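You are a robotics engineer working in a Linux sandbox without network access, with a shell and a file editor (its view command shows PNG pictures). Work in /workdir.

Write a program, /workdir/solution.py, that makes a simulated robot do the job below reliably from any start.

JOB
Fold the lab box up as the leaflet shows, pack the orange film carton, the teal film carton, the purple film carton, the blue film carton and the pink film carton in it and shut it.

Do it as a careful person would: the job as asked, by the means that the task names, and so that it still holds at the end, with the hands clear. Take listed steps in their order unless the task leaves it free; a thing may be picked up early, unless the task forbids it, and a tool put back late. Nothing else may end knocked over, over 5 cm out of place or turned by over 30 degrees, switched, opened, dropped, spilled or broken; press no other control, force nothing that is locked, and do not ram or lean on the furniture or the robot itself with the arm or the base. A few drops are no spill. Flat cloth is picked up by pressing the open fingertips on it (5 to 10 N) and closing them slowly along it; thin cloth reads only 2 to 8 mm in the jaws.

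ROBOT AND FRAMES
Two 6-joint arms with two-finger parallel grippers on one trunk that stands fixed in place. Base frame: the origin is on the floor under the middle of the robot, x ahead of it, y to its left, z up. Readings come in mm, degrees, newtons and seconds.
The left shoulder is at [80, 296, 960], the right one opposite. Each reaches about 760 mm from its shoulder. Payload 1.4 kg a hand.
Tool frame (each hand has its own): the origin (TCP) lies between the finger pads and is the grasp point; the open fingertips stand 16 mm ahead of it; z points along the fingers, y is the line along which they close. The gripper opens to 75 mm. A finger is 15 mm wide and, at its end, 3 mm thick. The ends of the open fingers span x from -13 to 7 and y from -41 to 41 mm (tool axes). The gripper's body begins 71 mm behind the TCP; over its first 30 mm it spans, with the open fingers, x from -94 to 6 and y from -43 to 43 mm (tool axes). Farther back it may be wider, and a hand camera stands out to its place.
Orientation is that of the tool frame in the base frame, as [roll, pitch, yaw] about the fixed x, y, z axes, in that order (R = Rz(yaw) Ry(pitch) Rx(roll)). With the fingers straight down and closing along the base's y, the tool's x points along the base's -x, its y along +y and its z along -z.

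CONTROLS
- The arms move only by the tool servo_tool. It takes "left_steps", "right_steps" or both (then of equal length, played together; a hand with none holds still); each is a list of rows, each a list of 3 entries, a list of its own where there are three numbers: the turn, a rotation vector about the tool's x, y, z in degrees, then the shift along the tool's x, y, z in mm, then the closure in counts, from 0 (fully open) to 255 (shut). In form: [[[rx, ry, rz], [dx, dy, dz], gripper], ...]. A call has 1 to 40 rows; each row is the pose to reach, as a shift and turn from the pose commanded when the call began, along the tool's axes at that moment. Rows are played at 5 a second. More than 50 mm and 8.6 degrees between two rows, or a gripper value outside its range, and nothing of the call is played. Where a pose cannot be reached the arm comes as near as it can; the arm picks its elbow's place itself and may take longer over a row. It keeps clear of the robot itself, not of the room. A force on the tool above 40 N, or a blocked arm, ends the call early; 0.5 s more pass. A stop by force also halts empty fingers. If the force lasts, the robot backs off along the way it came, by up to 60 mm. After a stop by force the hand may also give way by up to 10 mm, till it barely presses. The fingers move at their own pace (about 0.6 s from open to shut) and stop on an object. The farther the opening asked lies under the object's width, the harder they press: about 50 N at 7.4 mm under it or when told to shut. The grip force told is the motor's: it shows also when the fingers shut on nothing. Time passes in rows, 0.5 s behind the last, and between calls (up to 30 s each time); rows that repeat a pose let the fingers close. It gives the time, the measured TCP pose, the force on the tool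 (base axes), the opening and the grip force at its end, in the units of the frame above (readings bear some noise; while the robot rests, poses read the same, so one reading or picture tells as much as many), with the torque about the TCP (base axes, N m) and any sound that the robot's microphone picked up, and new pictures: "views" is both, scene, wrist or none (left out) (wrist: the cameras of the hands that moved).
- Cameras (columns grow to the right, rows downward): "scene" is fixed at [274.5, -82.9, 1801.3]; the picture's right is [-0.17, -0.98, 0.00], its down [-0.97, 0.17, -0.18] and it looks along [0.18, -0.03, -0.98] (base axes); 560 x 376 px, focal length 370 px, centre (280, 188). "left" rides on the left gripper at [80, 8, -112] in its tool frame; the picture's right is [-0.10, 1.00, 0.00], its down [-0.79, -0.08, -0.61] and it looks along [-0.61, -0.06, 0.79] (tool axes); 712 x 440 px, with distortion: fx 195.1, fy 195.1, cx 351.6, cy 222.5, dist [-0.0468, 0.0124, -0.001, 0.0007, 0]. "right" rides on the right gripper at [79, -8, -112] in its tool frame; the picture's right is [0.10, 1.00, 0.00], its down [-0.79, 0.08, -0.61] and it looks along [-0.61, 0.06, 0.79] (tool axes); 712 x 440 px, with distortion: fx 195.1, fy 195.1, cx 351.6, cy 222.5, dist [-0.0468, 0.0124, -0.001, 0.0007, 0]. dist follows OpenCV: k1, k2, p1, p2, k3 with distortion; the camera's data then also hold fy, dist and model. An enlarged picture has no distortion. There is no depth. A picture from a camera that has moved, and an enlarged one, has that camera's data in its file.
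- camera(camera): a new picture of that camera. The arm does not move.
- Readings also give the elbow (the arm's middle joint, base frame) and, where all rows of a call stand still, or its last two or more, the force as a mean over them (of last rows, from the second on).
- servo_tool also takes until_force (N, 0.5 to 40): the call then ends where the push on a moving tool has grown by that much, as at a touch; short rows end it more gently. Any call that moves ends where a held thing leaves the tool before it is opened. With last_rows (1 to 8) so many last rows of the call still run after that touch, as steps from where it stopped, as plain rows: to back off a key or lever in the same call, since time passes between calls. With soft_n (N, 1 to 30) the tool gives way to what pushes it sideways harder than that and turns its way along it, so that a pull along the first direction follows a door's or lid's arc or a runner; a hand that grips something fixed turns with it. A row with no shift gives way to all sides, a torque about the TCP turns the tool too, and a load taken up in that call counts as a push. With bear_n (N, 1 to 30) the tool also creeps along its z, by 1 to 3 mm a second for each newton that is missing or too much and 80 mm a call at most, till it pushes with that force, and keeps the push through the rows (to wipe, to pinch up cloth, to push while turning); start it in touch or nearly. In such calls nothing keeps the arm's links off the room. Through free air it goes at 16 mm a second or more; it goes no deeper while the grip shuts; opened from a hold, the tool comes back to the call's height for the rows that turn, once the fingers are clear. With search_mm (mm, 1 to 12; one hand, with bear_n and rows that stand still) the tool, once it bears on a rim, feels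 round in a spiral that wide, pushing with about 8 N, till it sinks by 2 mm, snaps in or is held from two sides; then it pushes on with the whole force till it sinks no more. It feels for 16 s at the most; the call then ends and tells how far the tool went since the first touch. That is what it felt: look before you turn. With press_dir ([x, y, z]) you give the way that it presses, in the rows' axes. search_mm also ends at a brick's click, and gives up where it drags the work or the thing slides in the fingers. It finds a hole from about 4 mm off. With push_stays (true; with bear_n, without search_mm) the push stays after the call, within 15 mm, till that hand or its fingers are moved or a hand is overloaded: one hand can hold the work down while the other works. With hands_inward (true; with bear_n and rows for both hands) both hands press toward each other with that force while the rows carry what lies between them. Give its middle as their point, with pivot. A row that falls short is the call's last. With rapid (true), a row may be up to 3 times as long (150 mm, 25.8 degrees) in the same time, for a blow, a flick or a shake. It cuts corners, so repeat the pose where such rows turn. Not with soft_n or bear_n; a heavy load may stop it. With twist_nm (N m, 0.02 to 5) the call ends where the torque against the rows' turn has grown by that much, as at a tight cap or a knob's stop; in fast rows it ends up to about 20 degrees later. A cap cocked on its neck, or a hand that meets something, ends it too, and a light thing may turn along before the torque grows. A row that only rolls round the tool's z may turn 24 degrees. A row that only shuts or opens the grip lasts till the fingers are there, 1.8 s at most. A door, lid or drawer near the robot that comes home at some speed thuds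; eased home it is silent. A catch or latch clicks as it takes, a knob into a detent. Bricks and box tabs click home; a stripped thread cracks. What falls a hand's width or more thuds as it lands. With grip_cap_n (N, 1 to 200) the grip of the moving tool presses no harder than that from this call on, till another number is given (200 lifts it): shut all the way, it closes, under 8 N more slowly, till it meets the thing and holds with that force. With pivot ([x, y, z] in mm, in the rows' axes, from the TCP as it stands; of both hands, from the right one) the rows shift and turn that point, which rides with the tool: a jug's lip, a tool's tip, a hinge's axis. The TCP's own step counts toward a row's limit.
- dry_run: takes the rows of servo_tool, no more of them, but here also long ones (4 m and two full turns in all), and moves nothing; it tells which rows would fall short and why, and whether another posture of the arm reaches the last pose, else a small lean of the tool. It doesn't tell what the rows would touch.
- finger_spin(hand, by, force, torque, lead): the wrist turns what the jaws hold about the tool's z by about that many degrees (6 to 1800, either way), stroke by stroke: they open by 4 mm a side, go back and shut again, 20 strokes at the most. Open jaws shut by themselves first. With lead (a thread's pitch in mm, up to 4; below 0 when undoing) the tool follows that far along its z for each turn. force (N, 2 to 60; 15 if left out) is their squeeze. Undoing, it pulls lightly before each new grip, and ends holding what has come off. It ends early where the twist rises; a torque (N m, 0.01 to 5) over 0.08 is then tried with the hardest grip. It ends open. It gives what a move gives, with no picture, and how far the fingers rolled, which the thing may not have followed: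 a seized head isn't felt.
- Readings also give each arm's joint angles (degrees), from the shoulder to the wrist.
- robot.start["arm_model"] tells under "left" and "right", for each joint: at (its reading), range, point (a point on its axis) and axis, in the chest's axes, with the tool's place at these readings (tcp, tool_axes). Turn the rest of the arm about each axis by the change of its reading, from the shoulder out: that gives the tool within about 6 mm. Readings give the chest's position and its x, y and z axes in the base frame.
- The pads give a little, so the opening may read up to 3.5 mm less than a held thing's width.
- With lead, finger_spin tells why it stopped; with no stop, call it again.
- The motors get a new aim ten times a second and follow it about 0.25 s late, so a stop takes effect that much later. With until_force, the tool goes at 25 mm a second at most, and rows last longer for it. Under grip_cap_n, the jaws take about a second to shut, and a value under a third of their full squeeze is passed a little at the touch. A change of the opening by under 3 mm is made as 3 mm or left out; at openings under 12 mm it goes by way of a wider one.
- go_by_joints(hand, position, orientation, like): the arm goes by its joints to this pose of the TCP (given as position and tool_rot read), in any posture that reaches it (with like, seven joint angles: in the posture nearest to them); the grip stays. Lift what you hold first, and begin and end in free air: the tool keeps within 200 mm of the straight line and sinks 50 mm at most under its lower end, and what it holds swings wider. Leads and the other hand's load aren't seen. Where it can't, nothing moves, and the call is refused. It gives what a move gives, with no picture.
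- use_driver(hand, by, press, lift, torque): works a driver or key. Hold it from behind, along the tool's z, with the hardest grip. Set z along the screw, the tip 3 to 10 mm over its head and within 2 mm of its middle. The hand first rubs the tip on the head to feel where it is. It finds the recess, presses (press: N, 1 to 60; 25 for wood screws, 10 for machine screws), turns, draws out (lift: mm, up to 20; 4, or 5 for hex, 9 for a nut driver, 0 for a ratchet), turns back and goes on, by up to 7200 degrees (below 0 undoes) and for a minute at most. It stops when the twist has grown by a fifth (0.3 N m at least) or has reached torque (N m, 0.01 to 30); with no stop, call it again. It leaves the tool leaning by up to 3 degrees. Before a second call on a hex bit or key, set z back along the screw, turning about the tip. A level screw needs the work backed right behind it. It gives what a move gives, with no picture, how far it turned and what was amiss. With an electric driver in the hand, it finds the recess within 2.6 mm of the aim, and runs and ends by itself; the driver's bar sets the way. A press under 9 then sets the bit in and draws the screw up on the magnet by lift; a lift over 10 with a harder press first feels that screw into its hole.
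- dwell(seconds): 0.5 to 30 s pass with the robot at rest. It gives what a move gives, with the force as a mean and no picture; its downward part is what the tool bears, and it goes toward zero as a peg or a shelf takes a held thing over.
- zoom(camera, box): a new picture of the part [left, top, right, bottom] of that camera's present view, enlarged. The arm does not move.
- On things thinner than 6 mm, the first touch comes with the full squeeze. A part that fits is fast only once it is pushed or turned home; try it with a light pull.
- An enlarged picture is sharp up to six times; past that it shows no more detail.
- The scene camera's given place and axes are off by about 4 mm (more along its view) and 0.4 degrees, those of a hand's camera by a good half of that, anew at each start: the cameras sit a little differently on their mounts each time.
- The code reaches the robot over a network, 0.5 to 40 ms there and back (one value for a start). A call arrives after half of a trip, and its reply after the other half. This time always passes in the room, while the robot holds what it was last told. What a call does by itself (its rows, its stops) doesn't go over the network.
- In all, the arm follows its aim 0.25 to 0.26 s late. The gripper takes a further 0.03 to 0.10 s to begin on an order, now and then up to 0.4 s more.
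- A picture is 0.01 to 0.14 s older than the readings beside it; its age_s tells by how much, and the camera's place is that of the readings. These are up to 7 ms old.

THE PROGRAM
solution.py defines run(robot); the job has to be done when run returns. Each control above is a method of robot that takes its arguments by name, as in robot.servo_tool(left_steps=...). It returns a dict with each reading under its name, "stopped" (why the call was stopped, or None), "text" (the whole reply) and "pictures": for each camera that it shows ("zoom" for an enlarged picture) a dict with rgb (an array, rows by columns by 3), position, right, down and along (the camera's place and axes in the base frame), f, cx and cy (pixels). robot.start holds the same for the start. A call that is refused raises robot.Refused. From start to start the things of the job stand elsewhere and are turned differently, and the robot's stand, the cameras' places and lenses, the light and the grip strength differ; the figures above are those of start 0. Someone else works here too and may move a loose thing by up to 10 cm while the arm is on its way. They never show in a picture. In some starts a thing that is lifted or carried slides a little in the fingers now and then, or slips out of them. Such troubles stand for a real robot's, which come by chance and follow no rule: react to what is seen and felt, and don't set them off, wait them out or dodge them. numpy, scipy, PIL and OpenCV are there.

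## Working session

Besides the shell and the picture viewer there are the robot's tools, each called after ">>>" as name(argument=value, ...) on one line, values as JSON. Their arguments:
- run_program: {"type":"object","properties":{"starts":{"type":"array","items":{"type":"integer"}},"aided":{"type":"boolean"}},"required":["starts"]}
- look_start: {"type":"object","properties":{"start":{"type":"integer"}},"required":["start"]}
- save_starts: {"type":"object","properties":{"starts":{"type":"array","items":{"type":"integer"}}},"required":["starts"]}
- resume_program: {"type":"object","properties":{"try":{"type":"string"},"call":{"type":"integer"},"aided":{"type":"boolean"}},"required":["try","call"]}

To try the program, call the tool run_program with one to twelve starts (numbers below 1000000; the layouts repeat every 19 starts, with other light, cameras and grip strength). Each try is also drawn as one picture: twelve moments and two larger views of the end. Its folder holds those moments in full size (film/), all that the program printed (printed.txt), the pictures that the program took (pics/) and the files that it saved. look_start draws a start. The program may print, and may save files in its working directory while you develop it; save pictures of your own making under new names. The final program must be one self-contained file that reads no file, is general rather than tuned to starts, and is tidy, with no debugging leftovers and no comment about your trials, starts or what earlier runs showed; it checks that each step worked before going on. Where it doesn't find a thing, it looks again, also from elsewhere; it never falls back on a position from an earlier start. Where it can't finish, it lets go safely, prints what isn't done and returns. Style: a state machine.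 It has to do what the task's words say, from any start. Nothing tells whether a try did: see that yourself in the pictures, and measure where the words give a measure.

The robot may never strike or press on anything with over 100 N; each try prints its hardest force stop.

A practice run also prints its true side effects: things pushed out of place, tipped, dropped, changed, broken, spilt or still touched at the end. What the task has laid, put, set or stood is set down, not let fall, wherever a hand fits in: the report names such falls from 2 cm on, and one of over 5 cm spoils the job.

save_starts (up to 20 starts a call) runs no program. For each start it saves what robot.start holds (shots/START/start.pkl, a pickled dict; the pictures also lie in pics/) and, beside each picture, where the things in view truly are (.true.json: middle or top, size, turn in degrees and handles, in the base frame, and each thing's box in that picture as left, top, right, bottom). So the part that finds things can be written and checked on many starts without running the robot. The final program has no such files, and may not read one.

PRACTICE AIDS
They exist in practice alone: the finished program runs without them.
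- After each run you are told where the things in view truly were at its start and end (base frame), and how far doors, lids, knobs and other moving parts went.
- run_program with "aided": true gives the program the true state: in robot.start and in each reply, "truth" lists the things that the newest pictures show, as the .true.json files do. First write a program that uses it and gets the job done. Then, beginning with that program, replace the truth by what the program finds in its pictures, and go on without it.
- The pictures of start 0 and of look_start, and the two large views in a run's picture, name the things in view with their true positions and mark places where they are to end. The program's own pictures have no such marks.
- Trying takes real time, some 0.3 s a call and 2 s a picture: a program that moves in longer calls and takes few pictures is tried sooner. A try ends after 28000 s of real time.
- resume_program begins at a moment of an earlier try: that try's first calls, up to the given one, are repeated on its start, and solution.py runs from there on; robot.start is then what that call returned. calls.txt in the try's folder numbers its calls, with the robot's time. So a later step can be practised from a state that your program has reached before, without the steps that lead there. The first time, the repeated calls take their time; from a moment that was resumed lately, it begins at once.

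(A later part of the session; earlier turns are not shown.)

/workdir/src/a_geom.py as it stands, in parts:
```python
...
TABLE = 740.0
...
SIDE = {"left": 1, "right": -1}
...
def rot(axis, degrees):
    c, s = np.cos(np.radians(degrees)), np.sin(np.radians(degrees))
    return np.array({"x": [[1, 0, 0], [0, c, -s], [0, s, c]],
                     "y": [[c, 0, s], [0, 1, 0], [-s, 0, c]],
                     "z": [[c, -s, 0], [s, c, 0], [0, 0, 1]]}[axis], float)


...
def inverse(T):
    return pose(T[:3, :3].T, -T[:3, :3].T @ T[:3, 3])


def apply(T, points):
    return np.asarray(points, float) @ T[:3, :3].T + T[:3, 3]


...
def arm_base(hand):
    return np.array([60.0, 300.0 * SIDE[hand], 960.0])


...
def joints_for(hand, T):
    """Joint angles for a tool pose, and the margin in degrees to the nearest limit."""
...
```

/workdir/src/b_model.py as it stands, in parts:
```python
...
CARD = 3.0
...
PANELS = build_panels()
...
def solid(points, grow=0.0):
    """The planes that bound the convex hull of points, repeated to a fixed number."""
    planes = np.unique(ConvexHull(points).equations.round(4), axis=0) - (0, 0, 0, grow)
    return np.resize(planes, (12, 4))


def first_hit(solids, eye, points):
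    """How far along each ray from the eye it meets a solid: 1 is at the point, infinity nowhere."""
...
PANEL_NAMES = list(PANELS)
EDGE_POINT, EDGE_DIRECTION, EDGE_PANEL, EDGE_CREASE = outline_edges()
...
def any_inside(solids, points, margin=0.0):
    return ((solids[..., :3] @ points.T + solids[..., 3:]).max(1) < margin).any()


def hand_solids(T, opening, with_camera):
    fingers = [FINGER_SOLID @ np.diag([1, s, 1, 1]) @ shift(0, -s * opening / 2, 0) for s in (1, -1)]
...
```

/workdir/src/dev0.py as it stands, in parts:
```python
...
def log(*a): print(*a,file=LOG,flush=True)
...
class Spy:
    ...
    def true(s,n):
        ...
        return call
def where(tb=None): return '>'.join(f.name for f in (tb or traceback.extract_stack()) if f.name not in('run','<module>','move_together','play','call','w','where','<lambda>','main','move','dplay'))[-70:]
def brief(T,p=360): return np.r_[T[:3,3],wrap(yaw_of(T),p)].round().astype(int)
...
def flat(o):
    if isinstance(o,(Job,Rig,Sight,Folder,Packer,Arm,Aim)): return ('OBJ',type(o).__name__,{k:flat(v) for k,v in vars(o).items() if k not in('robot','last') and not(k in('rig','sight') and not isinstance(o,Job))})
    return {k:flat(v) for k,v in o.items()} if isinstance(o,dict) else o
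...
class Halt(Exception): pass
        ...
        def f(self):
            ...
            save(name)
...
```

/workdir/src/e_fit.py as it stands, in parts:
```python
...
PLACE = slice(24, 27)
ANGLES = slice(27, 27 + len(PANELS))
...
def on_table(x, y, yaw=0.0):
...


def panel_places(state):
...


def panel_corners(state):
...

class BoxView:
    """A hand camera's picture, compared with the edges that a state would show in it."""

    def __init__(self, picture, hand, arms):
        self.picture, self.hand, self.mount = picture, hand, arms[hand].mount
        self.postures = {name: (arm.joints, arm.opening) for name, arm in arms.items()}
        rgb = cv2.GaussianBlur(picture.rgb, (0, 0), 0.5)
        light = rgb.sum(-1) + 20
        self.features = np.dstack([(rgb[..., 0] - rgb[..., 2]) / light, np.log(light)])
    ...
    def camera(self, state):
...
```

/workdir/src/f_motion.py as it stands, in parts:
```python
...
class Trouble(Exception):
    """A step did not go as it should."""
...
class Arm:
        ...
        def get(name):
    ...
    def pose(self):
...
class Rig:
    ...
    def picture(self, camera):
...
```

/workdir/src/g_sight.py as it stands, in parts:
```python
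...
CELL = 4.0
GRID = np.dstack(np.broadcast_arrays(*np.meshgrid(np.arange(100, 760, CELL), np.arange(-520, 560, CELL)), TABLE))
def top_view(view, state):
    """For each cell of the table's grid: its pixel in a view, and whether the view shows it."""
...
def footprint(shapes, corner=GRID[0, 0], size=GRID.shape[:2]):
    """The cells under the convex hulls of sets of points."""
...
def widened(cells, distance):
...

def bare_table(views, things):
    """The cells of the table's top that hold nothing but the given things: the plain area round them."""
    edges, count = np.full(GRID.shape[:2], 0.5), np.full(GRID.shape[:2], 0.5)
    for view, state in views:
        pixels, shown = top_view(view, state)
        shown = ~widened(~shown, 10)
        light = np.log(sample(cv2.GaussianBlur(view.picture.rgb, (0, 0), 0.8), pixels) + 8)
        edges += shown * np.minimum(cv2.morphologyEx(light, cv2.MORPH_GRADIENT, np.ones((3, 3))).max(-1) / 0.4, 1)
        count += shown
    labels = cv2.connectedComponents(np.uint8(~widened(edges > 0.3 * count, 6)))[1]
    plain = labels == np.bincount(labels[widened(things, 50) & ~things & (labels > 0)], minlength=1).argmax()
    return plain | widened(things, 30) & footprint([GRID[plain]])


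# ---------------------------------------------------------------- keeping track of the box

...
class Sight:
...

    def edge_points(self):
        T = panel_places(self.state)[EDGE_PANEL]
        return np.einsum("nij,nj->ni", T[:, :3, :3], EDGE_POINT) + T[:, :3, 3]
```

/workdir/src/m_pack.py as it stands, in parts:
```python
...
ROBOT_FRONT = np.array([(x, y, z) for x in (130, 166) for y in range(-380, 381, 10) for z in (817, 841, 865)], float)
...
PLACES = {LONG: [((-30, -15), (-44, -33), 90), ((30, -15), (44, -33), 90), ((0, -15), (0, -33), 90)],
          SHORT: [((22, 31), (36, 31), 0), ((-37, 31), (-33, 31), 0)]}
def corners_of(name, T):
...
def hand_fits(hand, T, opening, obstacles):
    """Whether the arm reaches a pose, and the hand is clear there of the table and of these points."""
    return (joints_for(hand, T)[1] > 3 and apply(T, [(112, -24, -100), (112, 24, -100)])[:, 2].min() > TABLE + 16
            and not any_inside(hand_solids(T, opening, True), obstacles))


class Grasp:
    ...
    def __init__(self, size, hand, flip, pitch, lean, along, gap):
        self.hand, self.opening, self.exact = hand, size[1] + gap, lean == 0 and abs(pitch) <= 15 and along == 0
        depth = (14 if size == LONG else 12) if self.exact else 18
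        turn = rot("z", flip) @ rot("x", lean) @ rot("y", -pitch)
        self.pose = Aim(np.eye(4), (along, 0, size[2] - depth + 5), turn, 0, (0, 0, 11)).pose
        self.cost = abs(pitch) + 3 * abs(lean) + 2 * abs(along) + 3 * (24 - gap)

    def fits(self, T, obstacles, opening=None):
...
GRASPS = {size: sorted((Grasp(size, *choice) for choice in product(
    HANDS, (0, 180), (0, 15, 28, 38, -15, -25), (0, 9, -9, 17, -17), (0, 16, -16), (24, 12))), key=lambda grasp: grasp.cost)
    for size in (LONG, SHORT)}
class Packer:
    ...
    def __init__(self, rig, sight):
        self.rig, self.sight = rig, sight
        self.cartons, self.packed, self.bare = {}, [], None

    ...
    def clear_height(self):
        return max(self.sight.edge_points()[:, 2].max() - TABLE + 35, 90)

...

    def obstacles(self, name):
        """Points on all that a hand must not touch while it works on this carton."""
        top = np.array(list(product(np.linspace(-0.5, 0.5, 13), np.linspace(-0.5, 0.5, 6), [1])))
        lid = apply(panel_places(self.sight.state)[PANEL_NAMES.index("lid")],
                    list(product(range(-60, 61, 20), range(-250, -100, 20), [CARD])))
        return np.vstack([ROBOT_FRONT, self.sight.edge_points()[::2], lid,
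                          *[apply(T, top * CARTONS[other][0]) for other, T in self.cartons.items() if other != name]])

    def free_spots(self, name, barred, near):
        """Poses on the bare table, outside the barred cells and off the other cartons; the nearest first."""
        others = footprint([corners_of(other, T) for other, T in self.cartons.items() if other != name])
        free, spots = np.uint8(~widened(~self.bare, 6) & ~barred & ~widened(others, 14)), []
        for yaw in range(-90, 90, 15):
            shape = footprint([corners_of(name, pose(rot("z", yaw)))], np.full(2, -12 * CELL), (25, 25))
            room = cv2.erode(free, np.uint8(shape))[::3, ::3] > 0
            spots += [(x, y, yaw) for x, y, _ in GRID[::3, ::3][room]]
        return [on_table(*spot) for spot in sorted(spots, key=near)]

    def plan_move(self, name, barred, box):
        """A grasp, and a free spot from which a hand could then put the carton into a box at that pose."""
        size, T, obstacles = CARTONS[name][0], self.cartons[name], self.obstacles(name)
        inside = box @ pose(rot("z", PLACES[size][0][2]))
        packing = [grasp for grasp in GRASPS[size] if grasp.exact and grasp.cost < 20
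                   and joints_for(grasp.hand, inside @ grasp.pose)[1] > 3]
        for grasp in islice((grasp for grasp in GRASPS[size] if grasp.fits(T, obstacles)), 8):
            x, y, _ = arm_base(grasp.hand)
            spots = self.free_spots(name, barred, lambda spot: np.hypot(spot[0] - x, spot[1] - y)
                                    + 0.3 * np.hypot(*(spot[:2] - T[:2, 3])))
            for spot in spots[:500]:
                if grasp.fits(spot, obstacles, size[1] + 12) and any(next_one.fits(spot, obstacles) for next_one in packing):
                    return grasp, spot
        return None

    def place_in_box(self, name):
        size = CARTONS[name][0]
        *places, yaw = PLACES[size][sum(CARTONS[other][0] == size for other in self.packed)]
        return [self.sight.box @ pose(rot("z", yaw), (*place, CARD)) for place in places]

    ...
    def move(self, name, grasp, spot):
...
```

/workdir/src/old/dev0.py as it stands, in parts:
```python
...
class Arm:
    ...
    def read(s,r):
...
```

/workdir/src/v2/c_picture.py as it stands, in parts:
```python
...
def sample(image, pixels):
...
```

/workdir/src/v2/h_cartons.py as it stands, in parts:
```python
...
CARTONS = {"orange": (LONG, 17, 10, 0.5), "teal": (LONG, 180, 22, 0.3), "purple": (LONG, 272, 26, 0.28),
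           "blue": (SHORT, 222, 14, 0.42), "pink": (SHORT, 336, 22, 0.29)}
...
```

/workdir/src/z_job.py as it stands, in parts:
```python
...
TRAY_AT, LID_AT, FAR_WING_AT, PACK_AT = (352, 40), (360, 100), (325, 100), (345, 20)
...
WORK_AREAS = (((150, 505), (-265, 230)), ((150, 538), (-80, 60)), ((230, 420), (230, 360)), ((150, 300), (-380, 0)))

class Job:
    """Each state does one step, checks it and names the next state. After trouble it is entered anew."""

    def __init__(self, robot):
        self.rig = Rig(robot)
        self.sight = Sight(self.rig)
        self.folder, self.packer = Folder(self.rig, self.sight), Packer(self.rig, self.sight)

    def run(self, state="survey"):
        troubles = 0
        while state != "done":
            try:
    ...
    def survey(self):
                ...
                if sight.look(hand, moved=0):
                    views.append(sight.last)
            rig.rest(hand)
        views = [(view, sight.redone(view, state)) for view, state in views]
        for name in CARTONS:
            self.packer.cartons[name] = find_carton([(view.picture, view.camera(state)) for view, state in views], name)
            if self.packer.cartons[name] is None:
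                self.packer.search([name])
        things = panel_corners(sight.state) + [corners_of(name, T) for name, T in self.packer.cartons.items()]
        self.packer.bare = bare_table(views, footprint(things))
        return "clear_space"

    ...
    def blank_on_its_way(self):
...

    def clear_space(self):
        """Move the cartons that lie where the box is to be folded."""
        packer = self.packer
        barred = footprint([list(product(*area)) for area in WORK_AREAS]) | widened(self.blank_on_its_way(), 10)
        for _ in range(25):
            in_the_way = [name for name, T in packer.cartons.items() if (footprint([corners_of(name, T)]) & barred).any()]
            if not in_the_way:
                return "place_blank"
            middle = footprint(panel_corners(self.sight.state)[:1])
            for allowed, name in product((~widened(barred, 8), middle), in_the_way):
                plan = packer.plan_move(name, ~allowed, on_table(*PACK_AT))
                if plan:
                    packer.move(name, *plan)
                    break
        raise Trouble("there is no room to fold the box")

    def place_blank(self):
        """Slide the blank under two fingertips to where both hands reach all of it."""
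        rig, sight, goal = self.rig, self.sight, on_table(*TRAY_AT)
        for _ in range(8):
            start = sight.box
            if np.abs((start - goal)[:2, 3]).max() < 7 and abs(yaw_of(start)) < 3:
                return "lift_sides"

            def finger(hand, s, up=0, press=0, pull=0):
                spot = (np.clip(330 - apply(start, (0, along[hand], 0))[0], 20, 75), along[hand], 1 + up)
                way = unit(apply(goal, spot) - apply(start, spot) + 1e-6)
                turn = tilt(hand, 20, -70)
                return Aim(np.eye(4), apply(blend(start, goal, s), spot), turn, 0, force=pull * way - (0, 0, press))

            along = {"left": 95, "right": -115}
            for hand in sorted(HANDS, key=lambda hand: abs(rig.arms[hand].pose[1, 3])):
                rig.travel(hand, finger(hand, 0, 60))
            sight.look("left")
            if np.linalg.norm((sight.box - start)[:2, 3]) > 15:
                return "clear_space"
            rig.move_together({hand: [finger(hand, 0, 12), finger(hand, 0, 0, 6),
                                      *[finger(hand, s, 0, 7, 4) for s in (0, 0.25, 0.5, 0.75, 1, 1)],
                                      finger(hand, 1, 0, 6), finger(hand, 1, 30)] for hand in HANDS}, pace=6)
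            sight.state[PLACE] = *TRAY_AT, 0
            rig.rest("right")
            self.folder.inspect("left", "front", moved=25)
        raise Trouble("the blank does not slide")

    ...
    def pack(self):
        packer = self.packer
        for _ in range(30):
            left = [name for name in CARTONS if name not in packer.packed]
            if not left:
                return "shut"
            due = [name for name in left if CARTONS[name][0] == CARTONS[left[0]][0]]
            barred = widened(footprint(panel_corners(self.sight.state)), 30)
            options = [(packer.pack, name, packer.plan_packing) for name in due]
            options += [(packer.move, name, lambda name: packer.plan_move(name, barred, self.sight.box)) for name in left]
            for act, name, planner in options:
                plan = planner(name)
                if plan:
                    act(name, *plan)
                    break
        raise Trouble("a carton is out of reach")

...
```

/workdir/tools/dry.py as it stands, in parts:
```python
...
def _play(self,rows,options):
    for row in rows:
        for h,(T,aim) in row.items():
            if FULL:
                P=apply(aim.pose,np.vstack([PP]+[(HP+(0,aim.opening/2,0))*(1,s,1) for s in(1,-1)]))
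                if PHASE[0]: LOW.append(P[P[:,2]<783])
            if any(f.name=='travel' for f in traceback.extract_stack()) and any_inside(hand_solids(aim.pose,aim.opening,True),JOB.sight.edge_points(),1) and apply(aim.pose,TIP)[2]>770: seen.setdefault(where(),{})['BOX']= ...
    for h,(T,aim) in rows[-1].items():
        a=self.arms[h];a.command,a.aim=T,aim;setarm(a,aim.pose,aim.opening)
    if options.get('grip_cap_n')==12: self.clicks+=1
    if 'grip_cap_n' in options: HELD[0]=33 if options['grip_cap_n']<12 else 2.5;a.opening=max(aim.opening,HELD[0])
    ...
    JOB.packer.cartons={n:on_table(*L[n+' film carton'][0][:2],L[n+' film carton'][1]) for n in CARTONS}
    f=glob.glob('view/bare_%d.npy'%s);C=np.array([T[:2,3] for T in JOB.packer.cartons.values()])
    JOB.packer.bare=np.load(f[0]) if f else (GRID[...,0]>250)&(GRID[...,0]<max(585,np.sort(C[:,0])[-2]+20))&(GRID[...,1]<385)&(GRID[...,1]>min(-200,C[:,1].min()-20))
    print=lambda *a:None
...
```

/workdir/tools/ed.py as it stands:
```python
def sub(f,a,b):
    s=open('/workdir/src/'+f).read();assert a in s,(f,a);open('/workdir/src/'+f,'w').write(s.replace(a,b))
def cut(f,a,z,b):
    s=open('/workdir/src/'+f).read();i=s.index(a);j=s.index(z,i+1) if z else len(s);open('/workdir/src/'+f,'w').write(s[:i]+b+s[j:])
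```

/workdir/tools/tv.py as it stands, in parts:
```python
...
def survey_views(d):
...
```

>>> run_program(starts=[2,9,13,18], aided=true)

```text
start 2: the program ran to its end; ended at 89 s after 67 calls; force stops 0; side effects: none; picture: runs/076_start2/film.png
truly, at the start (base frame, mm): lab box middle [422.0, -67.0, 741.0], turned 167.0 degrees; orange film carton middle [570.0, 229.0, 754.0], turned -51.0 degrees; lab box inside top [422.0, -68.0, 743.0], turned 167.0 degrees; teal film carton middle [655.0, 147.0, 754.0], turned 85.0 degrees; purple film carton middle [631.0, 19.0, 754.0], turned 16.0 degrees; blue film carton middle [611.0, -170.0, 758.0], turned -50.0 degrees; pink film carton middle [720.0, -283.0, 758.0], turned -173.0 degrees; green-dotted cap middle [320.0, 485.0, 746.0], turned 90.0 degrees; green-taped lens middle [415.0, 515.0, 773.0], turned -105.0 degrees; grey lens cup middle [320.0, 575.0, 750.0], turned 90.0 degrees; yellow-dotted cap middle [415.0, 425.0, 746.0], turned 90.0 degrees; blue-taped lens middle [415.0, 610.0, 769.0], turned -80.0 degrees; lab box lid flap middle [358.0, -347.0, 741.0], turned to 0.0 degrees (shut 90.0, open 0.0); white-taped lens middle [515.0, 515.0, 776.0], turned -95.0 degrees; blue-dotted cap middle [510.0, 425.0, 746.0], turned 90.0 degrees; lab box right lid wing middle [285.0, -240.0, 741.0], turned to 0.0 degrees (shut 90.0, open 0.0)
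truly, at the end (base frame, mm): lab box middle [422.0, -67.0, 741.0], turned 167.0 degrees; orange film carton middle [570.0, 229.0, 754.0], turned -51.0 degrees; lab box inside top [422.0, -68.0, 743.0], turned 167.0 degrees; teal film carton middle [655.0, 147.0, 754.0], turned 85.0 degrees; purple film carton middle [631.0, 19.0, 754.0], turned 16.0 degrees; blue film carton middle [611.0, -170.0, 758.0], turned -50.0 degrees; pink film carton middle [720.0, -283.0, 758.0], turned -173.0 degrees; lab box lid middle [379.0, -258.0, 741.0], turned to 0.0 degrees (shut 90.0, open 0.0); lab box lid flap middle [358.0, -347.0, 741.0], turned to 0.0 degrees (shut 90.0, open 0.0); lab box right lid wing middle [285.0, -240.0, 741.0], turned to 0.0 degrees (shut 90.0, open 0.0); lab box left lid wing middle [471.0, -282.0, 741.0], turned to 0.0 degrees (shut 90.0, open 0.0); lab box back wall middle [400.0, -165.0, 741.0], turned to -0.0 degrees (shut 90.0, open 0.0); lab box right back ear middle [297.0, -141.0, 741.0], turned to 0.0 degrees (shut 90.0, open 0.0); yellow-dotted cap middle [415.0, 425.0, 746.0], turned 90.0 degrees; lab box left back ear middle [503.0, -188.0, 741.0], turned to 0.0 degrees (shut 90.0, open 0.0); lab box right front ear middle [342.0, 57.0, 741.0], turned to -0.0 degrees (shut 90.0, open 0.0)
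truly, parts that move: lab box lid flap turns from 90 (shut) to 0 (open) degrees: 0 at the start, 0 to 0 on the way, 0 at the end; lab box right lid wing turns from 90 (shut) to 0 (open) degrees: 0 at the start, 0 to 0 on the way, 0 at the end; lab box right front ear turns from 90 (shut) to 0 (open) degrees: -0 at the start, -0 to -0 on the way, -0 at the end; lab box inner wall turns from 90 (shut) to 0 (open) degrees: 0 at the start, 0 to 0 on the way, 0 at the end; lab box lid turns from 90 (shut) to 0 (open) degrees: 0 at the start, 0 to 0 on the way, 0 at the end; lab box right back ear turns from 90 (shut) to 0 (open) degrees: 0 at the start, 0 to 0 on the way, 0 at the end; lab box back wall turns from 90 (shut) to 0 (open) degrees: -0 at the start, -0 to -0 on the way, -0 at the end; lab box left lid wing turns from 90 (shut) to 0 (open) degrees: 0 at the start, 0 to 0 on the way, 0 at the end

start 9: the program ran to its end; ended at 89 s after 67 calls; force stops 0; side effects: none; picture: runs/076_start9/film.png
truly, at the start (base frame, mm): lab box middle [292.0, -72.0, 741.0], turned 142.0 degrees; orange film carton middle [465.0, 285.0, 754.0], turned -122.0 degrees; lab box inside top [291.0, -74.0, 743.0], turned 142.0 degrees; teal film carton middle [530.0, 81.0, 754.0], turned -98.0 degrees; purple film carton middle [446.0, 164.0, 754.0], turned 44.0 degrees; blue film carton middle [499.0, -98.0, 758.0], turned 1.0 degrees; pink film carton middle [461.0, -169.0, 758.0], turned 158.0 degrees; lab box left side middle [375.0, -138.0, 741.0], turned to -0.0 degrees (shut 90.0, open 0.0); green-taped lens middle [315.0, 515.0, 773.0], turned -105.0 degrees; lab box left back ear middle [313.0, -216.0, 741.0], turned to 0.0 degrees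 (shut 90.0, open 0.0); green-dotted cap middle [220.0, 485.0, 746.0], turned 90.0 degrees; yellow-dotted cap middle [315.0, 425.0, 746.0], turned 90.0 degrees; lab box back wall middle [230.0, -152.0, 741.0], turned to -0.0 degrees (shut 90.0, open 0.0); lab box left front ear middle [439.0, -58.0, 741.0], turned to -0.0 degrees (shut 90.0, open 0.0); grey lens cup middle [220.0, 575.0, 750.0], turned 90.0 degrees; blue-taped lens middle [315.0, 610.0, 769.0], turned -80.0 degrees
truly, at the end (base frame, mm): lab box middle [292.0, -72.0, 741.0], turned 142.0 degrees; orange film carton middle [465.0, 285.0, 754.0], turned -122.0 degrees; lab box inside top [291.0, -74.0, 743.0], turned 142.0 degrees; teal film carton middle [530.0, 81.0, 754.0], turned -98.0 degrees; purple film carton middle [446.0, 164.0, 754.0], turned 44.0 degrees; blue film carton middle [499.0, -98.0, 758.0], turned 1.0 degrees; pink film carton middle [461.0, -169.0, 758.0], turned 158.0 degrees; lab box left lid wing middle [244.0, -288.0, 741.0], turned to 0.0 degrees (shut 90.0, open 0.0); lab box left back ear middle [313.0, -216.0, 741.0], turned to 0.0 degrees (shut 90.0, open 0.0); yellow-dotted cap middle [315.0, 425.0, 746.0], turned 90.0 degrees; blue-dotted cap middle [410.0, 425.0, 746.0], turned 90.0 degrees; lab box lid middle [171.0, -226.0, 741.0], turned to -0.0 degrees (shut 90.0, open 0.0); lab box back wall middle [230.0, -152.0, 741.0], turned to -0.0 degrees (shut 90.0, open 0.0); lab box left side middle [375.0, -138.0, 741.0], turned to -0.0 degrees (shut 90.0, open 0.0); lab box lid flap middle [114.0, -298.0, 741.0], turned to 0.0 degrees (shut 90.0, open 0.0); white-taped lens middle [415.0, 515.0, 776.0], turned -95.0 degrees
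truly, parts that move: lab box left side turns from 90 (shut) to 0 (open) degrees: -0 at the start, -0 to -0 on the way, -0 at the end; lab box left back ear turns from 90 (shut) to 0 (open) degrees: 0 at the start, 0 to 0 on the way, 0 at the end; lab box back wall turns from 90 (shut) to 0 (open) degrees: -0 at the start, -0 to -0 on the way, -0 at the end; lab box left front ear turns from 90 (shut) to 0 (open) degrees: -0 at the start, -0 to -0 on the way, -0 at the end; lab box front wall turns from 90 (shut) to 0 (open) degrees: -0 at the start, -0 to -0 on the way, -0 at the end; lab box left lid wing turns from 90 (shut) to 0 (open) degrees: 0 at the start, 0 to 0 on the way, 0 at the end; lab box wall top turns from 90 (shut) to 0 (open) degrees: -0 at the start, -0 to -0 on the way, -0 at the end; lab box lid turns from 90 (shut) to 0 (open) degrees: -0 at the start, -0 to -0 on the way, -0 at the end

start 13: the program ran to its end; ended at 90 s after 67 calls; force stops 0; side effects: none; picture: runs/076_start13/film.png
truly, at the start (base frame, mm): lab box middle [344.0, 214.0, 741.0], turned -173.0 degrees; orange film carton middle [551.0, 400.0, 754.0], turned 104.0 degrees; lab box inside top [344.0, 212.0, 743.0], turned -173.0 degrees; teal film carton middle [559.0, 214.0, 754.0], turned -109.0 degrees; purple film carton middle [533.0, -38.0, 754.0], turned 22.0 degrees; blue film carton middle [426.0, -185.0, 758.0], turned 164.0 degrees; pink film carton middle [520.0, -145.0, 758.0], turned 70.0 degrees; lab box front wall middle [331.0, 314.0, 741.0], turned to -0.0 degrees (shut 90.0, open 0.0); lab box right side middle [239.0, 200.0, 741.0], turned to -0.0 degrees (shut 90.0, open 0.0); lab box wall top middle [327.0,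 341.0, 741.0], turned to -0.0 degrees (shut 90.0, open 0.0); lab box right front ear middle [226.0, 302.0, 741.0], turned to -0.0 degrees (shut 90.0, open 0.0); lab box inner wall middle [324.0, 368.0, 741.0], turned to 0.0 degrees (shut 90.0, open 0.0); lab box back wall middle [357.0, 114.0, 741.0], turned to -0.0 degrees (shut 90.0, open 0.0); lab box left side middle [449.0, 227.0, 741.0], turned to -0.0 degrees (shut 90.0, open 0.0); lab box right back ear middle [252.0, 101.0, 741.0], turned to 0.0 degrees (shut 90.0, open 0.0); lab box left front ear middle [435.0, 329.0, 741.0], turned to -0.0 degrees (shut 90.0, open 0.0)
truly, at the end (base frame, mm): lab box middle [344.0, 214.0, 741.0], turned -173.0 degrees; orange film carton middle [551.0, 400.0, 754.0], turned 104.0 degrees; lab box inside top [344.0, 212.0, 743.0], turned -173.0 degrees; teal film carton middle [559.0, 214.0, 754.0], turned -109.0 degrees; purple film carton middle [533.0, -38.0, 754.0], turned 22.0 degrees; blue film carton middle [426.0, -185.0, 758.0], turned 164.0 degrees; pink film carton middle [520.0, -145.0, 758.0], turned 70.0 degrees; lab box front wall middle [331.0, 314.0, 741.0], turned to -0.0 degrees (shut 90.0, open 0.0); lab box wall top middle [327.0, 341.0, 741.0], turned to -0.0 degrees (shut 90.0, open 0.0); lab box inner wall middle [324.0, 368.0, 741.0], turned to 0.0 degrees (shut 90.0, open 0.0); lab box right front ear middle [226.0, 302.0, 741.0], turned to -0.0 degrees (shut 90.0, open 0.0); lab box left front ear middle [435.0, 329.0, 741.0], turned to -0.0 degrees (shut 90.0, open 0.0); lab box right side middle [239.0, 200.0, 741.0], turned to -0.0 degrees (shut 90.0, open 0.0); lab box left side middle [449.0, 227.0, 741.0], turned to -0.0 degrees (shut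 90.0, open 0.0); lab box back wall middle [357.0, 114.0, 741.0], turned to -0.0 degrees (shut 90.0, open 0.0); lab box right back ear middle [252.0, 101.0, 741.0], turned to 0.0 degrees (shut 90.0, open 0.0)
truly, parts that move: lab box front wall turns from 90 (shut) to 0 (open) degrees: -0 at the start, -0 to -0 on the way, -0 at the end; lab box right side turns from 90 (shut) to 0 (open) degrees: -0 at the start, -0 to -0 on the way, -0 at the end; lab box wall top turns from 90 (shut) to 0 (open) degrees: -0 at the start, -0 to -0 on the way, -0 at the end; lab box right front ear turns from 90 (shut) to 0 (open) degrees: -0 at the start, -0 to -0 on the way, -0 at the end; lab box inner wall turns from 90 (shut) to 0 (open) degrees: 0 at the start, 0 to 0 on the way, 0 at the end; lab box back wall turns from 90 (shut) to 0 (open) degrees: -0 at the start, -0 to -0 on the way, -0 at the end; lab box left side turns from 90 (shut) to 0 (open) degrees: -0 at the start, -0 to -0 on the way, -0 at the end; lab box right back ear turns from 90 (shut) to 0 (open) degrees: 0 at the start, 0 to 0 on the way, 0 at the end

start 18: the program ran to its end; ended at 90 s after 67 calls; force stops 0; side effects: none; picture: runs/076_start18/film.png
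truly, at the start (base frame, mm): lab box middle [350.0, -60.0, 741.0], turned 163.0 degrees; orange film carton middle [502.0, 275.0, 754.0], turned 11.0 degrees; lab box inside top [349.0, -62.0, 743.0], turned 163.0 degrees; teal film carton middle [492.0, 148.0, 754.0], turned -36.0 degrees; purple film carton middle [585.0, -269.0, 754.0], turned -175.0 degrees; blue film carton middle [547.0, -58.0, 758.0], turned -26.0 degrees; pink film carton middle [540.0, -157.0, 758.0], turned -168.0 degrees; lab box right front ear middle [278.0, 69.0, 741.0], turned to -0.0 degrees (shut 90.0, open 0.0); lab box inner wall middle [395.0, 88.0, 741.0], turned to 0.0 degrees (shut 90.0, open 0.0); lab box wall top middle [387.0, 63.0, 741.0], turned to -0.0 degrees (shut 90.0, open 0.0); lab box front wall middle [379.0, 36.0, 741.0], turned to -0.0 degrees (shut 90.0, open 0.0); lab box right side middle [249.0, -29.0, 741.0], turned to -0.0 degrees (shut 90.0, open 0.0); lab box left front ear middle [480.0, 7.0, 741.0], turned to -0.0 degrees (shut 90.0, open 0.0); lab box lid flap middle [267.0, -335.0, 741.0], turned to 0.0 degrees (shut 90.0, open 0.0); lab box left side middle [451.0, -91.0, 741.0], turned to 0.0 degrees (shut 90.0, open 0.0); lab box right back ear middle [220.0, -125.0, 741.0], turned to 0.0 degrees (shut 90.0, open 0.0)
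truly, at the end (base frame, mm): lab box middle [350.0, -60.0, 741.0], turned 163.0 degrees; orange film carton middle [502.0, 275.0, 754.0], turned 11.0 degrees; lab box inside top [349.0, -62.0, 743.0], turned 163.0 degrees; teal film carton middle [492.0, 148.0, 754.0], turned -36.0 degrees; purple film carton middle [585.0, -269.0, 754.0], turned -175.0 degrees; blue film carton middle [547.0, -58.0, 758.0], turned -26.0 degrees; pink film carton middle [540.0, -157.0, 758.0], turned -168.0 degrees; lab box lid middle [293.0, -248.0, 741.0], turned to -0.0 degrees (shut 90.0, open 0.0); lab box left lid wing middle [383.0, -278.0, 741.0], turned to 0.0 degrees (shut 90.0, open 0.0); lab box lid flap middle [267.0, -335.0, 741.0], turned to 0.0 degrees (shut 90.0, open 0.0); lab box right lid wing middle [201.0, -223.0, 741.0], turned to 0.0 degrees (shut 90.0, open 0.0); lab box back wall middle [321.0, -156.0, 741.0], turned to -0.0 degrees (shut 90.0, open 0.0); lab box left back ear middle [422.0, -186.0, 741.0], turned to 0.0 degrees (shut 90.0, open 0.0); blue-dotted cap middle [410.0, 475.0, 746.0], turned 90.0 degrees; lab box right back ear middle [220.0, -125.0, 741.0], turned to 0.0 degrees (shut 90.0, open 0.0); lab box inner wall middle [395.0, 88.0, 741.0], turned to 0.0 degrees (shut 90.0, open 0.0)
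truly, parts that move: lab box right front ear turns from 90 (shut) to 0 (open) degrees: -0 at the start, -0 to -0 on the way, -0 at the end; lab box inner wall turns from 90 (shut) to 0 (open) degrees: 0 at the start, 0 to 0 on the way, 0 at the end; lab box wall top turns from 90 (shut) to 0 (open) degrees: -0 at the start, -0 to -0 on the way, -0 at the end; lab box front wall turns from 90 (shut) to 0 (open) degrees: -0 at the start, -0 to -0 on the way, -0 at the end; lab box right side turns from 90 (shut) to 0 (open) degrees: -0 at the start, -0 to -0 on the way, -0 at the end; lab box left front ear turns from 90 (shut) to 0 (open) degrees: -0 at the start, -0 to -0 on the way, -0 at the end; lab box lid flap turns from 90 (shut) to 0 (open) degrees: 0 at the start, 0 to 0 on the way, 0 at the end; lab box left side turns from 90 (shut) to 0 (open) degrees: 0 at the start, 0 to 0 on the way, 0 at the end
```

```bash
cd /workdir && ./lg
```

```text
== runs/076_start13
mount 8 [ 0.3 -0.8  0.4] mount 11 [ 0.3 -0.8  0.4] mount 14 [ 0.3 -0.8  0.4] mount 40 [-4.  -0.6  1. ] mount 43 [-4.  -0.5  0.9]   TIGHT 44 {'joint': -1} _run_module_as_main>_run_code>survey>measure_mount>travel
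mount 46 [-4.  -0.6  0.9] # clear_space 66 t=87
END 67 t=87
== runs/076_start18
mount 8 [ 2.5  4.1 -4.3] mount 11 [ 2.4  4.1 -4.1] mount 14 [ 2.4  4.1 -4.2] mount 40 [ 1.9 -0.6 -1.2] mount 43 [ 1.9 -0.6 -1.2] mount 46 [ 1.9 -0.6 -1.2] # clear_space 66 t=87
END 67 t=87
== runs/076_start2
mount 8 [-4.7 -1.1  1.8] mount 11 [-4.6 -1.1  1.7] mount 14 [-4.7 -1.   1.9]   TIGHT 15 {'joint': 0} _run_module_as_main>_run_code>survey>travel
mount 40 [-1.7  1.6  0. ] mount 43 [-1.7  1.6 -0. ] mount 46 [-1.7  1.6 -0. ] # clear_space 66 t=86
END 67 t=86
== runs/076_start9
mount 8 [ 0.9  1.5 -6.5] mount 11 [ 1.   1.5 -6.7] mount 14 [ 1.   1.5 -6.6] mount 40 [-2.2 -1.5  1.3] mount 43 [-2.1 -1.6  1.1] mount 46 [-16.8   5.6  16.7]   look 55 r NO 0.50 183 [ 4  1 -1]
# clear_space 66 t=86
END 67 t=86
```

```bash
cd /workdir && python3 - <<'E'
exec(open('tools/ed.py').read())
sub('dev0.py',"not in('run','<module>'","not in('_run_module_as_main','_run_code','_run_module_code','run_path','run','<module>'")
E
cat > /tmp/b.py <<'E'
__name__='x';exec(open('/workdir/tools/tv.py').read())
ims=[]
for d in sorted(glob.glob('runs/07[56]_*')):
    J,V=survey_views(d);S_=pickle.load(open(d+'/st_66.pkl','rb'))[1]
    sol=np.array([solid(corners_of(n,T),5) for n,T in J.packer.cartons.items()]);bl=widened(footprint(panel_corners(J.sight.state)),4)
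    E=[];C=[]
    for v,s in V:
        p,sh=top_view(v,s);sh[sh]=first_hit(sol,v.camera(s)[:3,3],GRID[sh])>1;sh=~widened(~sh|bl,8)
        l=np.log(sample(cv2.GaussianBlur(v.picture.rgb,(0,0),.8),p)+8)
        E.append(np.where(sh,cv2.morphologyEx(l,cv2.MORPH_GRADIENT,np.ones((3,3))).max(-1),np.nan))
    E=np.array(E);import warnings;warnings.simplefilter('ignore')
    m=np.nanmean(np.minimum(E/.4,1),0);im=np.dstack([np.nan_to_num(m)*400]*3).clip(0,255).astype(np.uint8);im[np.isnan(m)]=(90,0,0)
    im[(m>.3)]=(0,200,255)
    ims.append(np.ascontiguousarray(im.transpose(1,0,2)[::-1,::-1]))
    SS=Spy.__new__(Spy);vars(SS).update(S_);print(d,[brief(inverse(T)@SS.true(n),180)[[0,1,3]] for n,T in J.packer.cartons.items()])
ims.append(ims[0]*0)
cv2.imwrite('view/m.png',cv2.resize(np.vstack([np.hstack(ims[:3]),np.hstack(ims[3:])]),None,fx=1.6,fy=1.6))
E
python3 /tmp/b.py
```

```text
runs/075_start5 [array([-1, -4,  0]), array([1, 3, 0]), array([ 0, -1, -4]), array([-4, -2,  0]), array([ 0, -2,  0])]
runs/076_start13 [array([-3,  1, -2]), array([ 0, -2,  3]), array([ 5, -2,  1]), array([ 3, -3,  4]), array([ 0,  5, -2])]
runs/076_start18 [array([-1, -1, -2]), array([-1,  2, -1]), array([1, 1, 1]), array([ 2,  1, -1]), array([2, 0, 1])]
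runs/076_start2 [array([-4,  7,  5]), array([ 3, -5,  4]), array([2, 3, 4]), array([ 5,  5, -3]), array([ 6, -3,  2])]
runs/076_start9 [array([ 1, -2,  0]), array([2, 1, 3]), array([ 1, -1, -2]), array([ 3,  1, -1]), array([ 2, -2, -1])]
```

View /workdir/view/m.png

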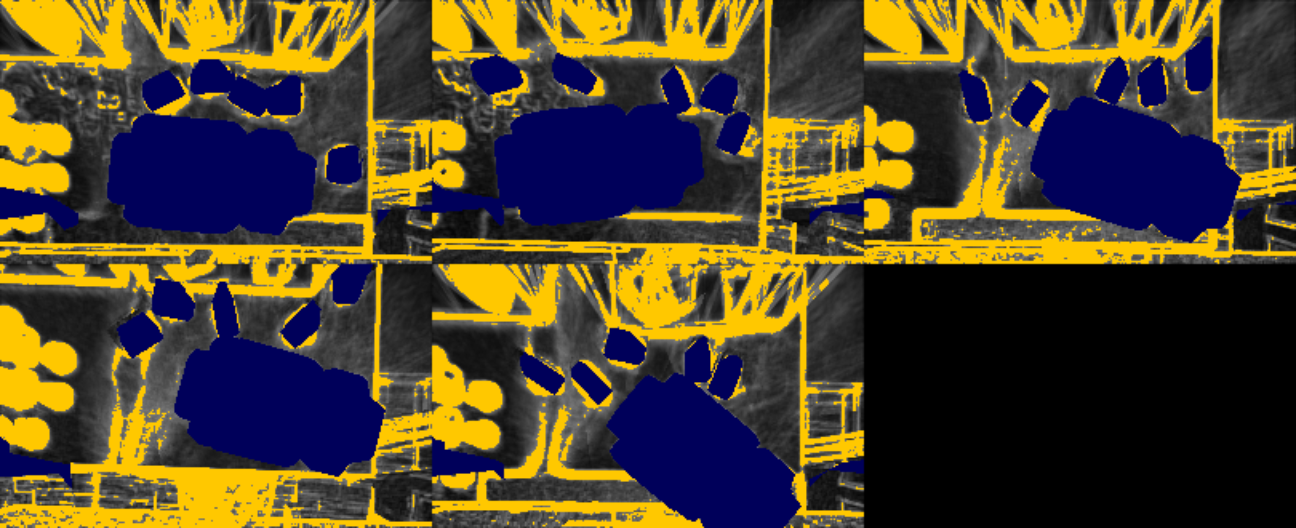

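```bash
cd /workdir && python3 - <<'E'
exec(open('tools/ed.py').read())
cut('g_sight.py',"def bare_table(","# ---------------------------------------------------------------- keeping",'''class TableMap:
    """Where the table's top is free, and points on the stand-up boards at its back."""

    BOARD_SLOPE = np.tan(np.radians(62))

    def __init__(self, views, blank, cartons):
        """`blank` and `cartons` list the corners of what is known to lie on the table."""
        contrast, count = np.zeros((2, *GRID.shape[:2]))
        solids = np.array([solid(corners, 9) for corners in cartons])
        for view, state in views:
            pixels, shown = top_view(view, state)
            shown[shown] = first_hit(solids, view.camera(state)[:3, 3], GRID[shown]) > 1
            shown = ~widened(~shown | footprint(blank), 12)
            light = np.log(sample(cv2.GaussianBlur(view.picture.rgb, (0, 0), 0.8), pixels) + 8)
            contrast += shown * cv2.morphologyEx(light, cv2.MORPH_GRADIENT, np.ones((3, 3))).max(-1)
            count += shown
        self.seen, self.edges = count > 0, contrast > 0.11 * count
        x, y = GRID[..., 0], GRID[..., 1]
        rightmost = np.vstack(cartons)[:, 1].min()
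        off_right, off_near = self.past_line(-y, x - 500, 250, -rightmost - 15), self.past_line(-x, y, 300, -300)
        off = (y < rightmost if off_right is None else off_right > 0) | (x < 250 if off_near is None else off_near > 0)
        heights = np.zeros_like(x)
        for middle in range(-300, 450, 60):
            past = self.past_line(x, y - middle, 120, 530)
            if past is not None:
                board = (past > 0) & (np.abs(y - middle) < 120)
                foot = (self.edges & (np.abs(past - CELL) < 2 * CELL)).any(1, keepdims=True)
                off, heights = off | board, np.maximum(heights, board * foot * (past - CELL) * self.BOARD_SLOPE)
        self.free = ~widened(off, 6) & ~widened(contrast > 0.4 * count + 0.2, 14)
        self.boards = np.dstack([x, y, TABLE + heights])[::2, ::2][((heights > 0) & (heights < 330))[::2, ::2]]

    def past_line(self, outward, along, span, start):
        """How far each cell lies past the first straight edge that runs across `outward`; None without one."""
        lines = []
        for slope in np.linspace(-0.12, 0.12, 17):
            past = outward + slope * along - start
            cells = self.seen & (np.abs(along) < span) & (past > 0)
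            steps = np.int32(past[cells] / CELL)
            shares = np.bincount(steps, self.edges[cells]) / np.maximum(np.bincount(steps), span / CELL)
            lines += [(step - 10 * shares[step], slope, step) for step in np.flatnonzero(shares > 0.75)]
        if not lines:
            return None
        _, slope, step = min(lines)
        return outward + slope * along - start - step * CELL


''')
sub('z_job.py','''        things = panel_corners(sight.state) + [corners_of(name, T) for name, T in self.packer.cartons.items()]
        self.packer.bare = bare_table(views, footprint(things))
''','''        self.packer.table = TableMap(views, panel_corners(sight.state), [corners_of(*item) for item in self.packer.cartons.items()])
''')
sub('m_pack.py',"self.packed, self.bare =","self.packed, self.table =")
sub('m_pack.py',"~widened(~self.bare, 6) &","self.table.free &")
sub('m_pack.py',"np.vstack([ROBOT_FRONT, ","np.vstack([ROBOT_FRONT, self.table.boards, ")
s=open('tools/dry.py').read()
s=s.replace("view/bare_%d.npy","view/table_%d.pkl").replace("JOB.packer.bare=np.load(f[0]) if f else (GRID[...,0]>250)&(GRID[...,0]<max(585,np.sort(C[:,0])[-2]+20))&(GRID[...,1]<385)&(GRID[...,1]>min(-200,C[:,1].min()-20))","JOB.packer.table=types.SimpleNamespace(**pickle.load(open(f[0],'rb'))) if f else types.SimpleNamespace(boards=np.zeros((0,3)),free=(GRID[...,0]>250)&(GRID[...,0]<max(585,np.sort(C[:,0])[-2]+20))&(GRID[...,1]<375)&(GRID[...,1]>min(-250,C[:,1].min()-20)))")
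open('tools/dry.py','w').write(s)
sub('dev0.py',"Packer,Arm,Aim))","Packer,Arm,Aim,TableMap))")
E
cat > tools/bare.py <<'E'
__name__='x';exec(open('/workdir/tools/tv.py').read())
ims=[]
for d in sys.argv[1:]:
    J,V=survey_views(d);t=TableMap(V,panel_corners(J.sight.state),[corners_of(*i) for i in J.packer.cartons.items()]);s=int(d.split('start')[1])
    pickle.dump(vars(t),open('view/table_%d.pkl'%(s%19),'wb'))
    im=np.dstack([t.free*110+40]*3).astype(np.uint8);im[t.edges,1]+=50
    im[footprint([list(product(*a)) for a in WORK_AREAS]),2]+=50
    im[footprint(panel_corners(J.sight.state)),1]+=40
    for p in t.boards: im[int((p[1]+520)/4),int((p[0]-100)/4)]=255
    for n,T in J.packer.cartons.items(): im[footprint([corners_of(n,T)])]=(255,0,0)
    im=np.ascontiguousarray(im.transpose(1,0,2)[::-1,::-1]);cv2.putText(im,str(s),(3,160),0,.4,(0,255,255));ims.append(im)
c=min(len(ims),5)
while len(ims)%c: ims.append(ims[0]*0)
cv2.imwrite('view/m.png',np.vstack([np.hstack(ims[i:i+c]) for i in range(0,len(ims),c)]))
E
python3 tools/bare.py runs/07[56]_*; python3 tools/dry.py plan 2 5 9 13 18 | grep -v '^  ' | cut -c1-260
```

```text
2 | OR:l15 pu:l65[292 260 -90] PU:l0 bl:r15[ 268 -292   75] bl:r15[ 268 -292  -75] bl:r0[ 268 -292  -75] bl:r0[ 268 -292  -75] bl:r0[ 268 -292  -75] bl:r0[ 268 -292  -75] bl:r0[ 268 -292  -75] bl:r0[ 268 -292  -75] bl:r0[ 268 -292  -75] bl:r0[ 268 -292  -75] b
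5 te:r15[ 424 -316   45] pu:l0[184 404 -90] bl:r0[ 496 -316  -90] pi:r0[ 340 -316  -90] | OR:l15 TE:r0 PU:l0 BL:r0 PI:r0 3s
9 te:l0[268 416 -90] pu:l0[484 380  75] bl:r15[ 388 -328    0] pi:r0[ 460 -304  -90] | OR:l0 TE:l0 PU:l0 BL:r0 PI:r0 3s
13 pu:r15[ 532 -232  -90] pi:r0[ 544 -148  -90] bl:r0[304 164 -15] bl:l0[280 440 -90] | OR:l0 TE:l0 PU:r0 BL:l0 PI:r0 4s
18 te:l0[256 416 -90] bl:r28[ 544 -220    0] | OR:l0 TE:l0 pu:r47[ 472 -268   75] PU:r0 bl:r59[ 304 -280  -15] BL:r36 TROUBLE a carton is out of reach 5s
```

View /workdir/view/m.png

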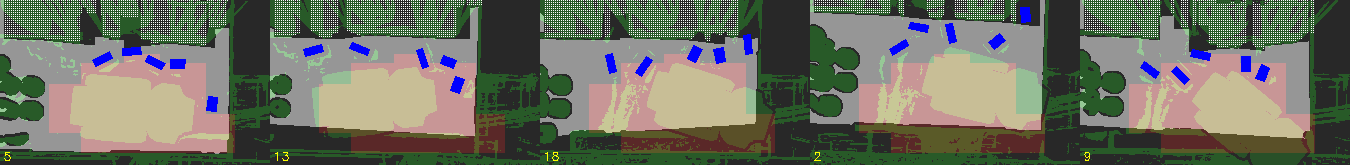

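```bash
cd /workdir && python3 - <<'E'
exec(open('tools/ed.py').read())
sub('g_sight.py','''        self.free = ~widened(off, 6) & ~widened(contrast > 0.4 * count + 0.2, 14)
        self.boards =''','''        clutter = (contrast > 0.4 * count + 0.2) & ~widened(off, 20) & ~widened(footprint(blank + cartons), 35)
        self.free = ~widened(off, 6) & ~widened(clutter, 14) & (x > 245)
        heights = np.maximum(heights, 70 * ~widened(~clutter, 12))
        self.obstacles =''')
sub('g_sight.py',"and points on the stand-up boards at its back.","and points on what else stands there, such as the boards at its back.")
cut('g_sight.py',"\n    def edge_points",None,"")
sub('e_fit.py',"class BoxView:",'''def edge_points(state):
    T = panel_places(state)[EDGE_PANEL]
    return np.einsum("nij,nj->ni", T[:, :3, :3], EDGE_POINT) + T[:, :3, 3]


class BoxView:''')
sub('m_pack.py',"self.sight.edge_points()[:, 2]","edge_points(self.sight.state)[:, 2]")
sub('m_pack.py',"if self.exact else 18","if self.exact else 18 - abs(lean) / 6")
sub('m_pack.py',"(0, 9, -9, 17, -17)","(0, 9, -9, 17, -17, 26, -26, 32, -32)")
cut('m_pack.py',"    def obstacles(","    def free_spots",'''    def obstacles(self, name, state=None):
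        """Points on all that a hand must not touch while it works on this carton, with the box in that state."""
        state = self.sight.state if state is None else state
        top = np.array(list(product(np.linspace(-0.5, 0.5, 13), np.linspace(-0.5, 0.5, 6), [1])))
        lid = apply(panel_places(state)[PANEL_NAMES.index("lid")], list(product(range(-60, 61, 20), range(-250, -100, 20), [CARD])))
        return np.vstack([ROBOT_FRONT, self.table.obstacles, edge_points(state)[::2], lid,
                          *[apply(T, top * CARTONS[other][0]) for other, T in self.cartons.items() if other != name]])

''')
cut('m_pack.py',"    def plan_move(","    def place_in_box",'''    def handy(self, name, open_box):
        """A test of whether a hand could take a carton from a pose into the box, once that is in this state."""
        size, obstacles = CARTONS[name][0], self.obstacles(name, open_box)
        inside = on_table(*open_box[PLACE]) @ pose(rot("z", PLACES[size][0][2]))
        grasps = [grasp for grasp in GRASPS[size] if grasp.exact and grasp.cost < 20
                  and joints_for(grasp.hand, inside @ grasp.pose)[1] > 3]
        return lambda T: any(grasp.fits(T, obstacles) for grasp in grasps)

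    def plan_move(self, name, barred, open_box):
        """A grasp, and a free spot that is handy for packing."""
        size, T, obstacles, handy = CARTONS[name][0], self.cartons[name], self.obstacles(name), self.handy(name, open_box)
        for grasp in islice((grasp for grasp in GRASPS[size] if grasp.fits(T, obstacles)), 8):
            x, y, _ = arm_base(grasp.hand)
            spots = self.free_spots(name, barred | (GRID[..., 1] * SIDE[grasp.hand] < -150),
                                    lambda spot: np.hypot(spot[0] - x, spot[1] - y) + 0.5 * np.hypot(*(spot[:2] - T[:2, 3])))
            for spot in spots[:400]:
                if grasp.fits(spot, obstacles, size[1] + 12) and handy(spot):
                    return grasp, spot
        return None

''')
sub('m_pack.py',"and not any_inside(hand_solids(T, opening, True), obstacles))","and not any_inside(hand_solids(T, opening, True), obstacles))")
cut('z_job.py',"    def clear_space(","    def place_blank",'''    def clear_space(self):
        """Move the cartons that lie where the box is to be folded, and those that it would put out of reach.
        A carton for which its hand finds no room is laid in the middle, for the other hand."""
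        packer, open_box = self.packer, self.sight.state.copy()
        open_box[PLACE], open_box[ANGLES] = (*PACK_AT, 0), [OPEN_BOX.get(name, 90) for name in PANELS]
        barred = footprint([list(product(*area)) for area in WORK_AREAS]) | widened(self.blank_on_its_way(), 10)
        middle = footprint([list(product((300, 450), (-80, 80)))])
        for _ in range(25):
            in_the_way = [name for name, T in packer.cartons.items() if (footprint([corners_of(name, T)]) & barred).any()]
            awkward = [name for name, T in packer.cartons.items() if not packer.handy(name, open_box)(T)]
            for name, cells in [*product(in_the_way, [widened(barred, 8)]), *product(in_the_way, [~middle]),
                                *product(awkward, [widened(barred, 8)])]:
                plan = packer.plan_move(name, cells, open_box)
                if plan:
                    packer.move(name, *plan)
                    break
            else:
                if in_the_way:
                    break
                return "place_blank"
        raise Trouble("there is no room to fold the box")

''')
sub('z_job.py',"\n\n\nclass Job",'\nOPEN_BOX = {"floor": 0, "back": 35, "lid": 0, "flap": 60}   # the creases that are not square while it is packed\n\n\nclass Job')
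sub('z_job.py',"packer.plan_move(name, barred, self.sight.box)) for name in left]","packer.plan_move(name, barred, self.sight.state))\n                        for name in sorted(left, key=moves.count)]")
sub('z_job.py',"""                    act(name, *plan)
""","""                    act(name, *plan)
                    moves.append(name)
""")
sub('z_job.py',"""        packer = self.packer
        for _ in range(30):""","""        packer, moves = self.packer, []
        for _ in range(30):""")
s=open('tools/dry.py').read().replace("JOB.sight.edge_points()","edge_points(JOB.sight.state)");open('tools/dry.py','w').write(s)
E
python3 tools/bare.py runs/07[56]_*; timeout 550 python3 tools/dry.py plan | grep -v "{'joint': -*[01]}" | cut -c1-220
```

```text
Traceback (most recent call last):
  File "/workdir/tools/bare.py", line 9, in <module>
    for p in t.boards: im[int((p[1]+520)/4),int((p[0]-100)/4)]=255
             ^^^^^^^^
AttributeError: 'TableMap' object has no attribute 'boards'
Traceback (most recent call last):
  File "/workdir/tools/dry.py", line 52, in <module>
    try: JOB.run('clear_space')
         ~~~~~~~^^^^^^^^^^^^^^^
  File "<string>", line 23, in run
  File "<string>", line 102, in clear_space
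  File "<string>", line 95, in handy
  File "<string>", line 80, in obstacles
AttributeError: 'types.SimpleNamespace' object has no attribute 'obstacles'
```

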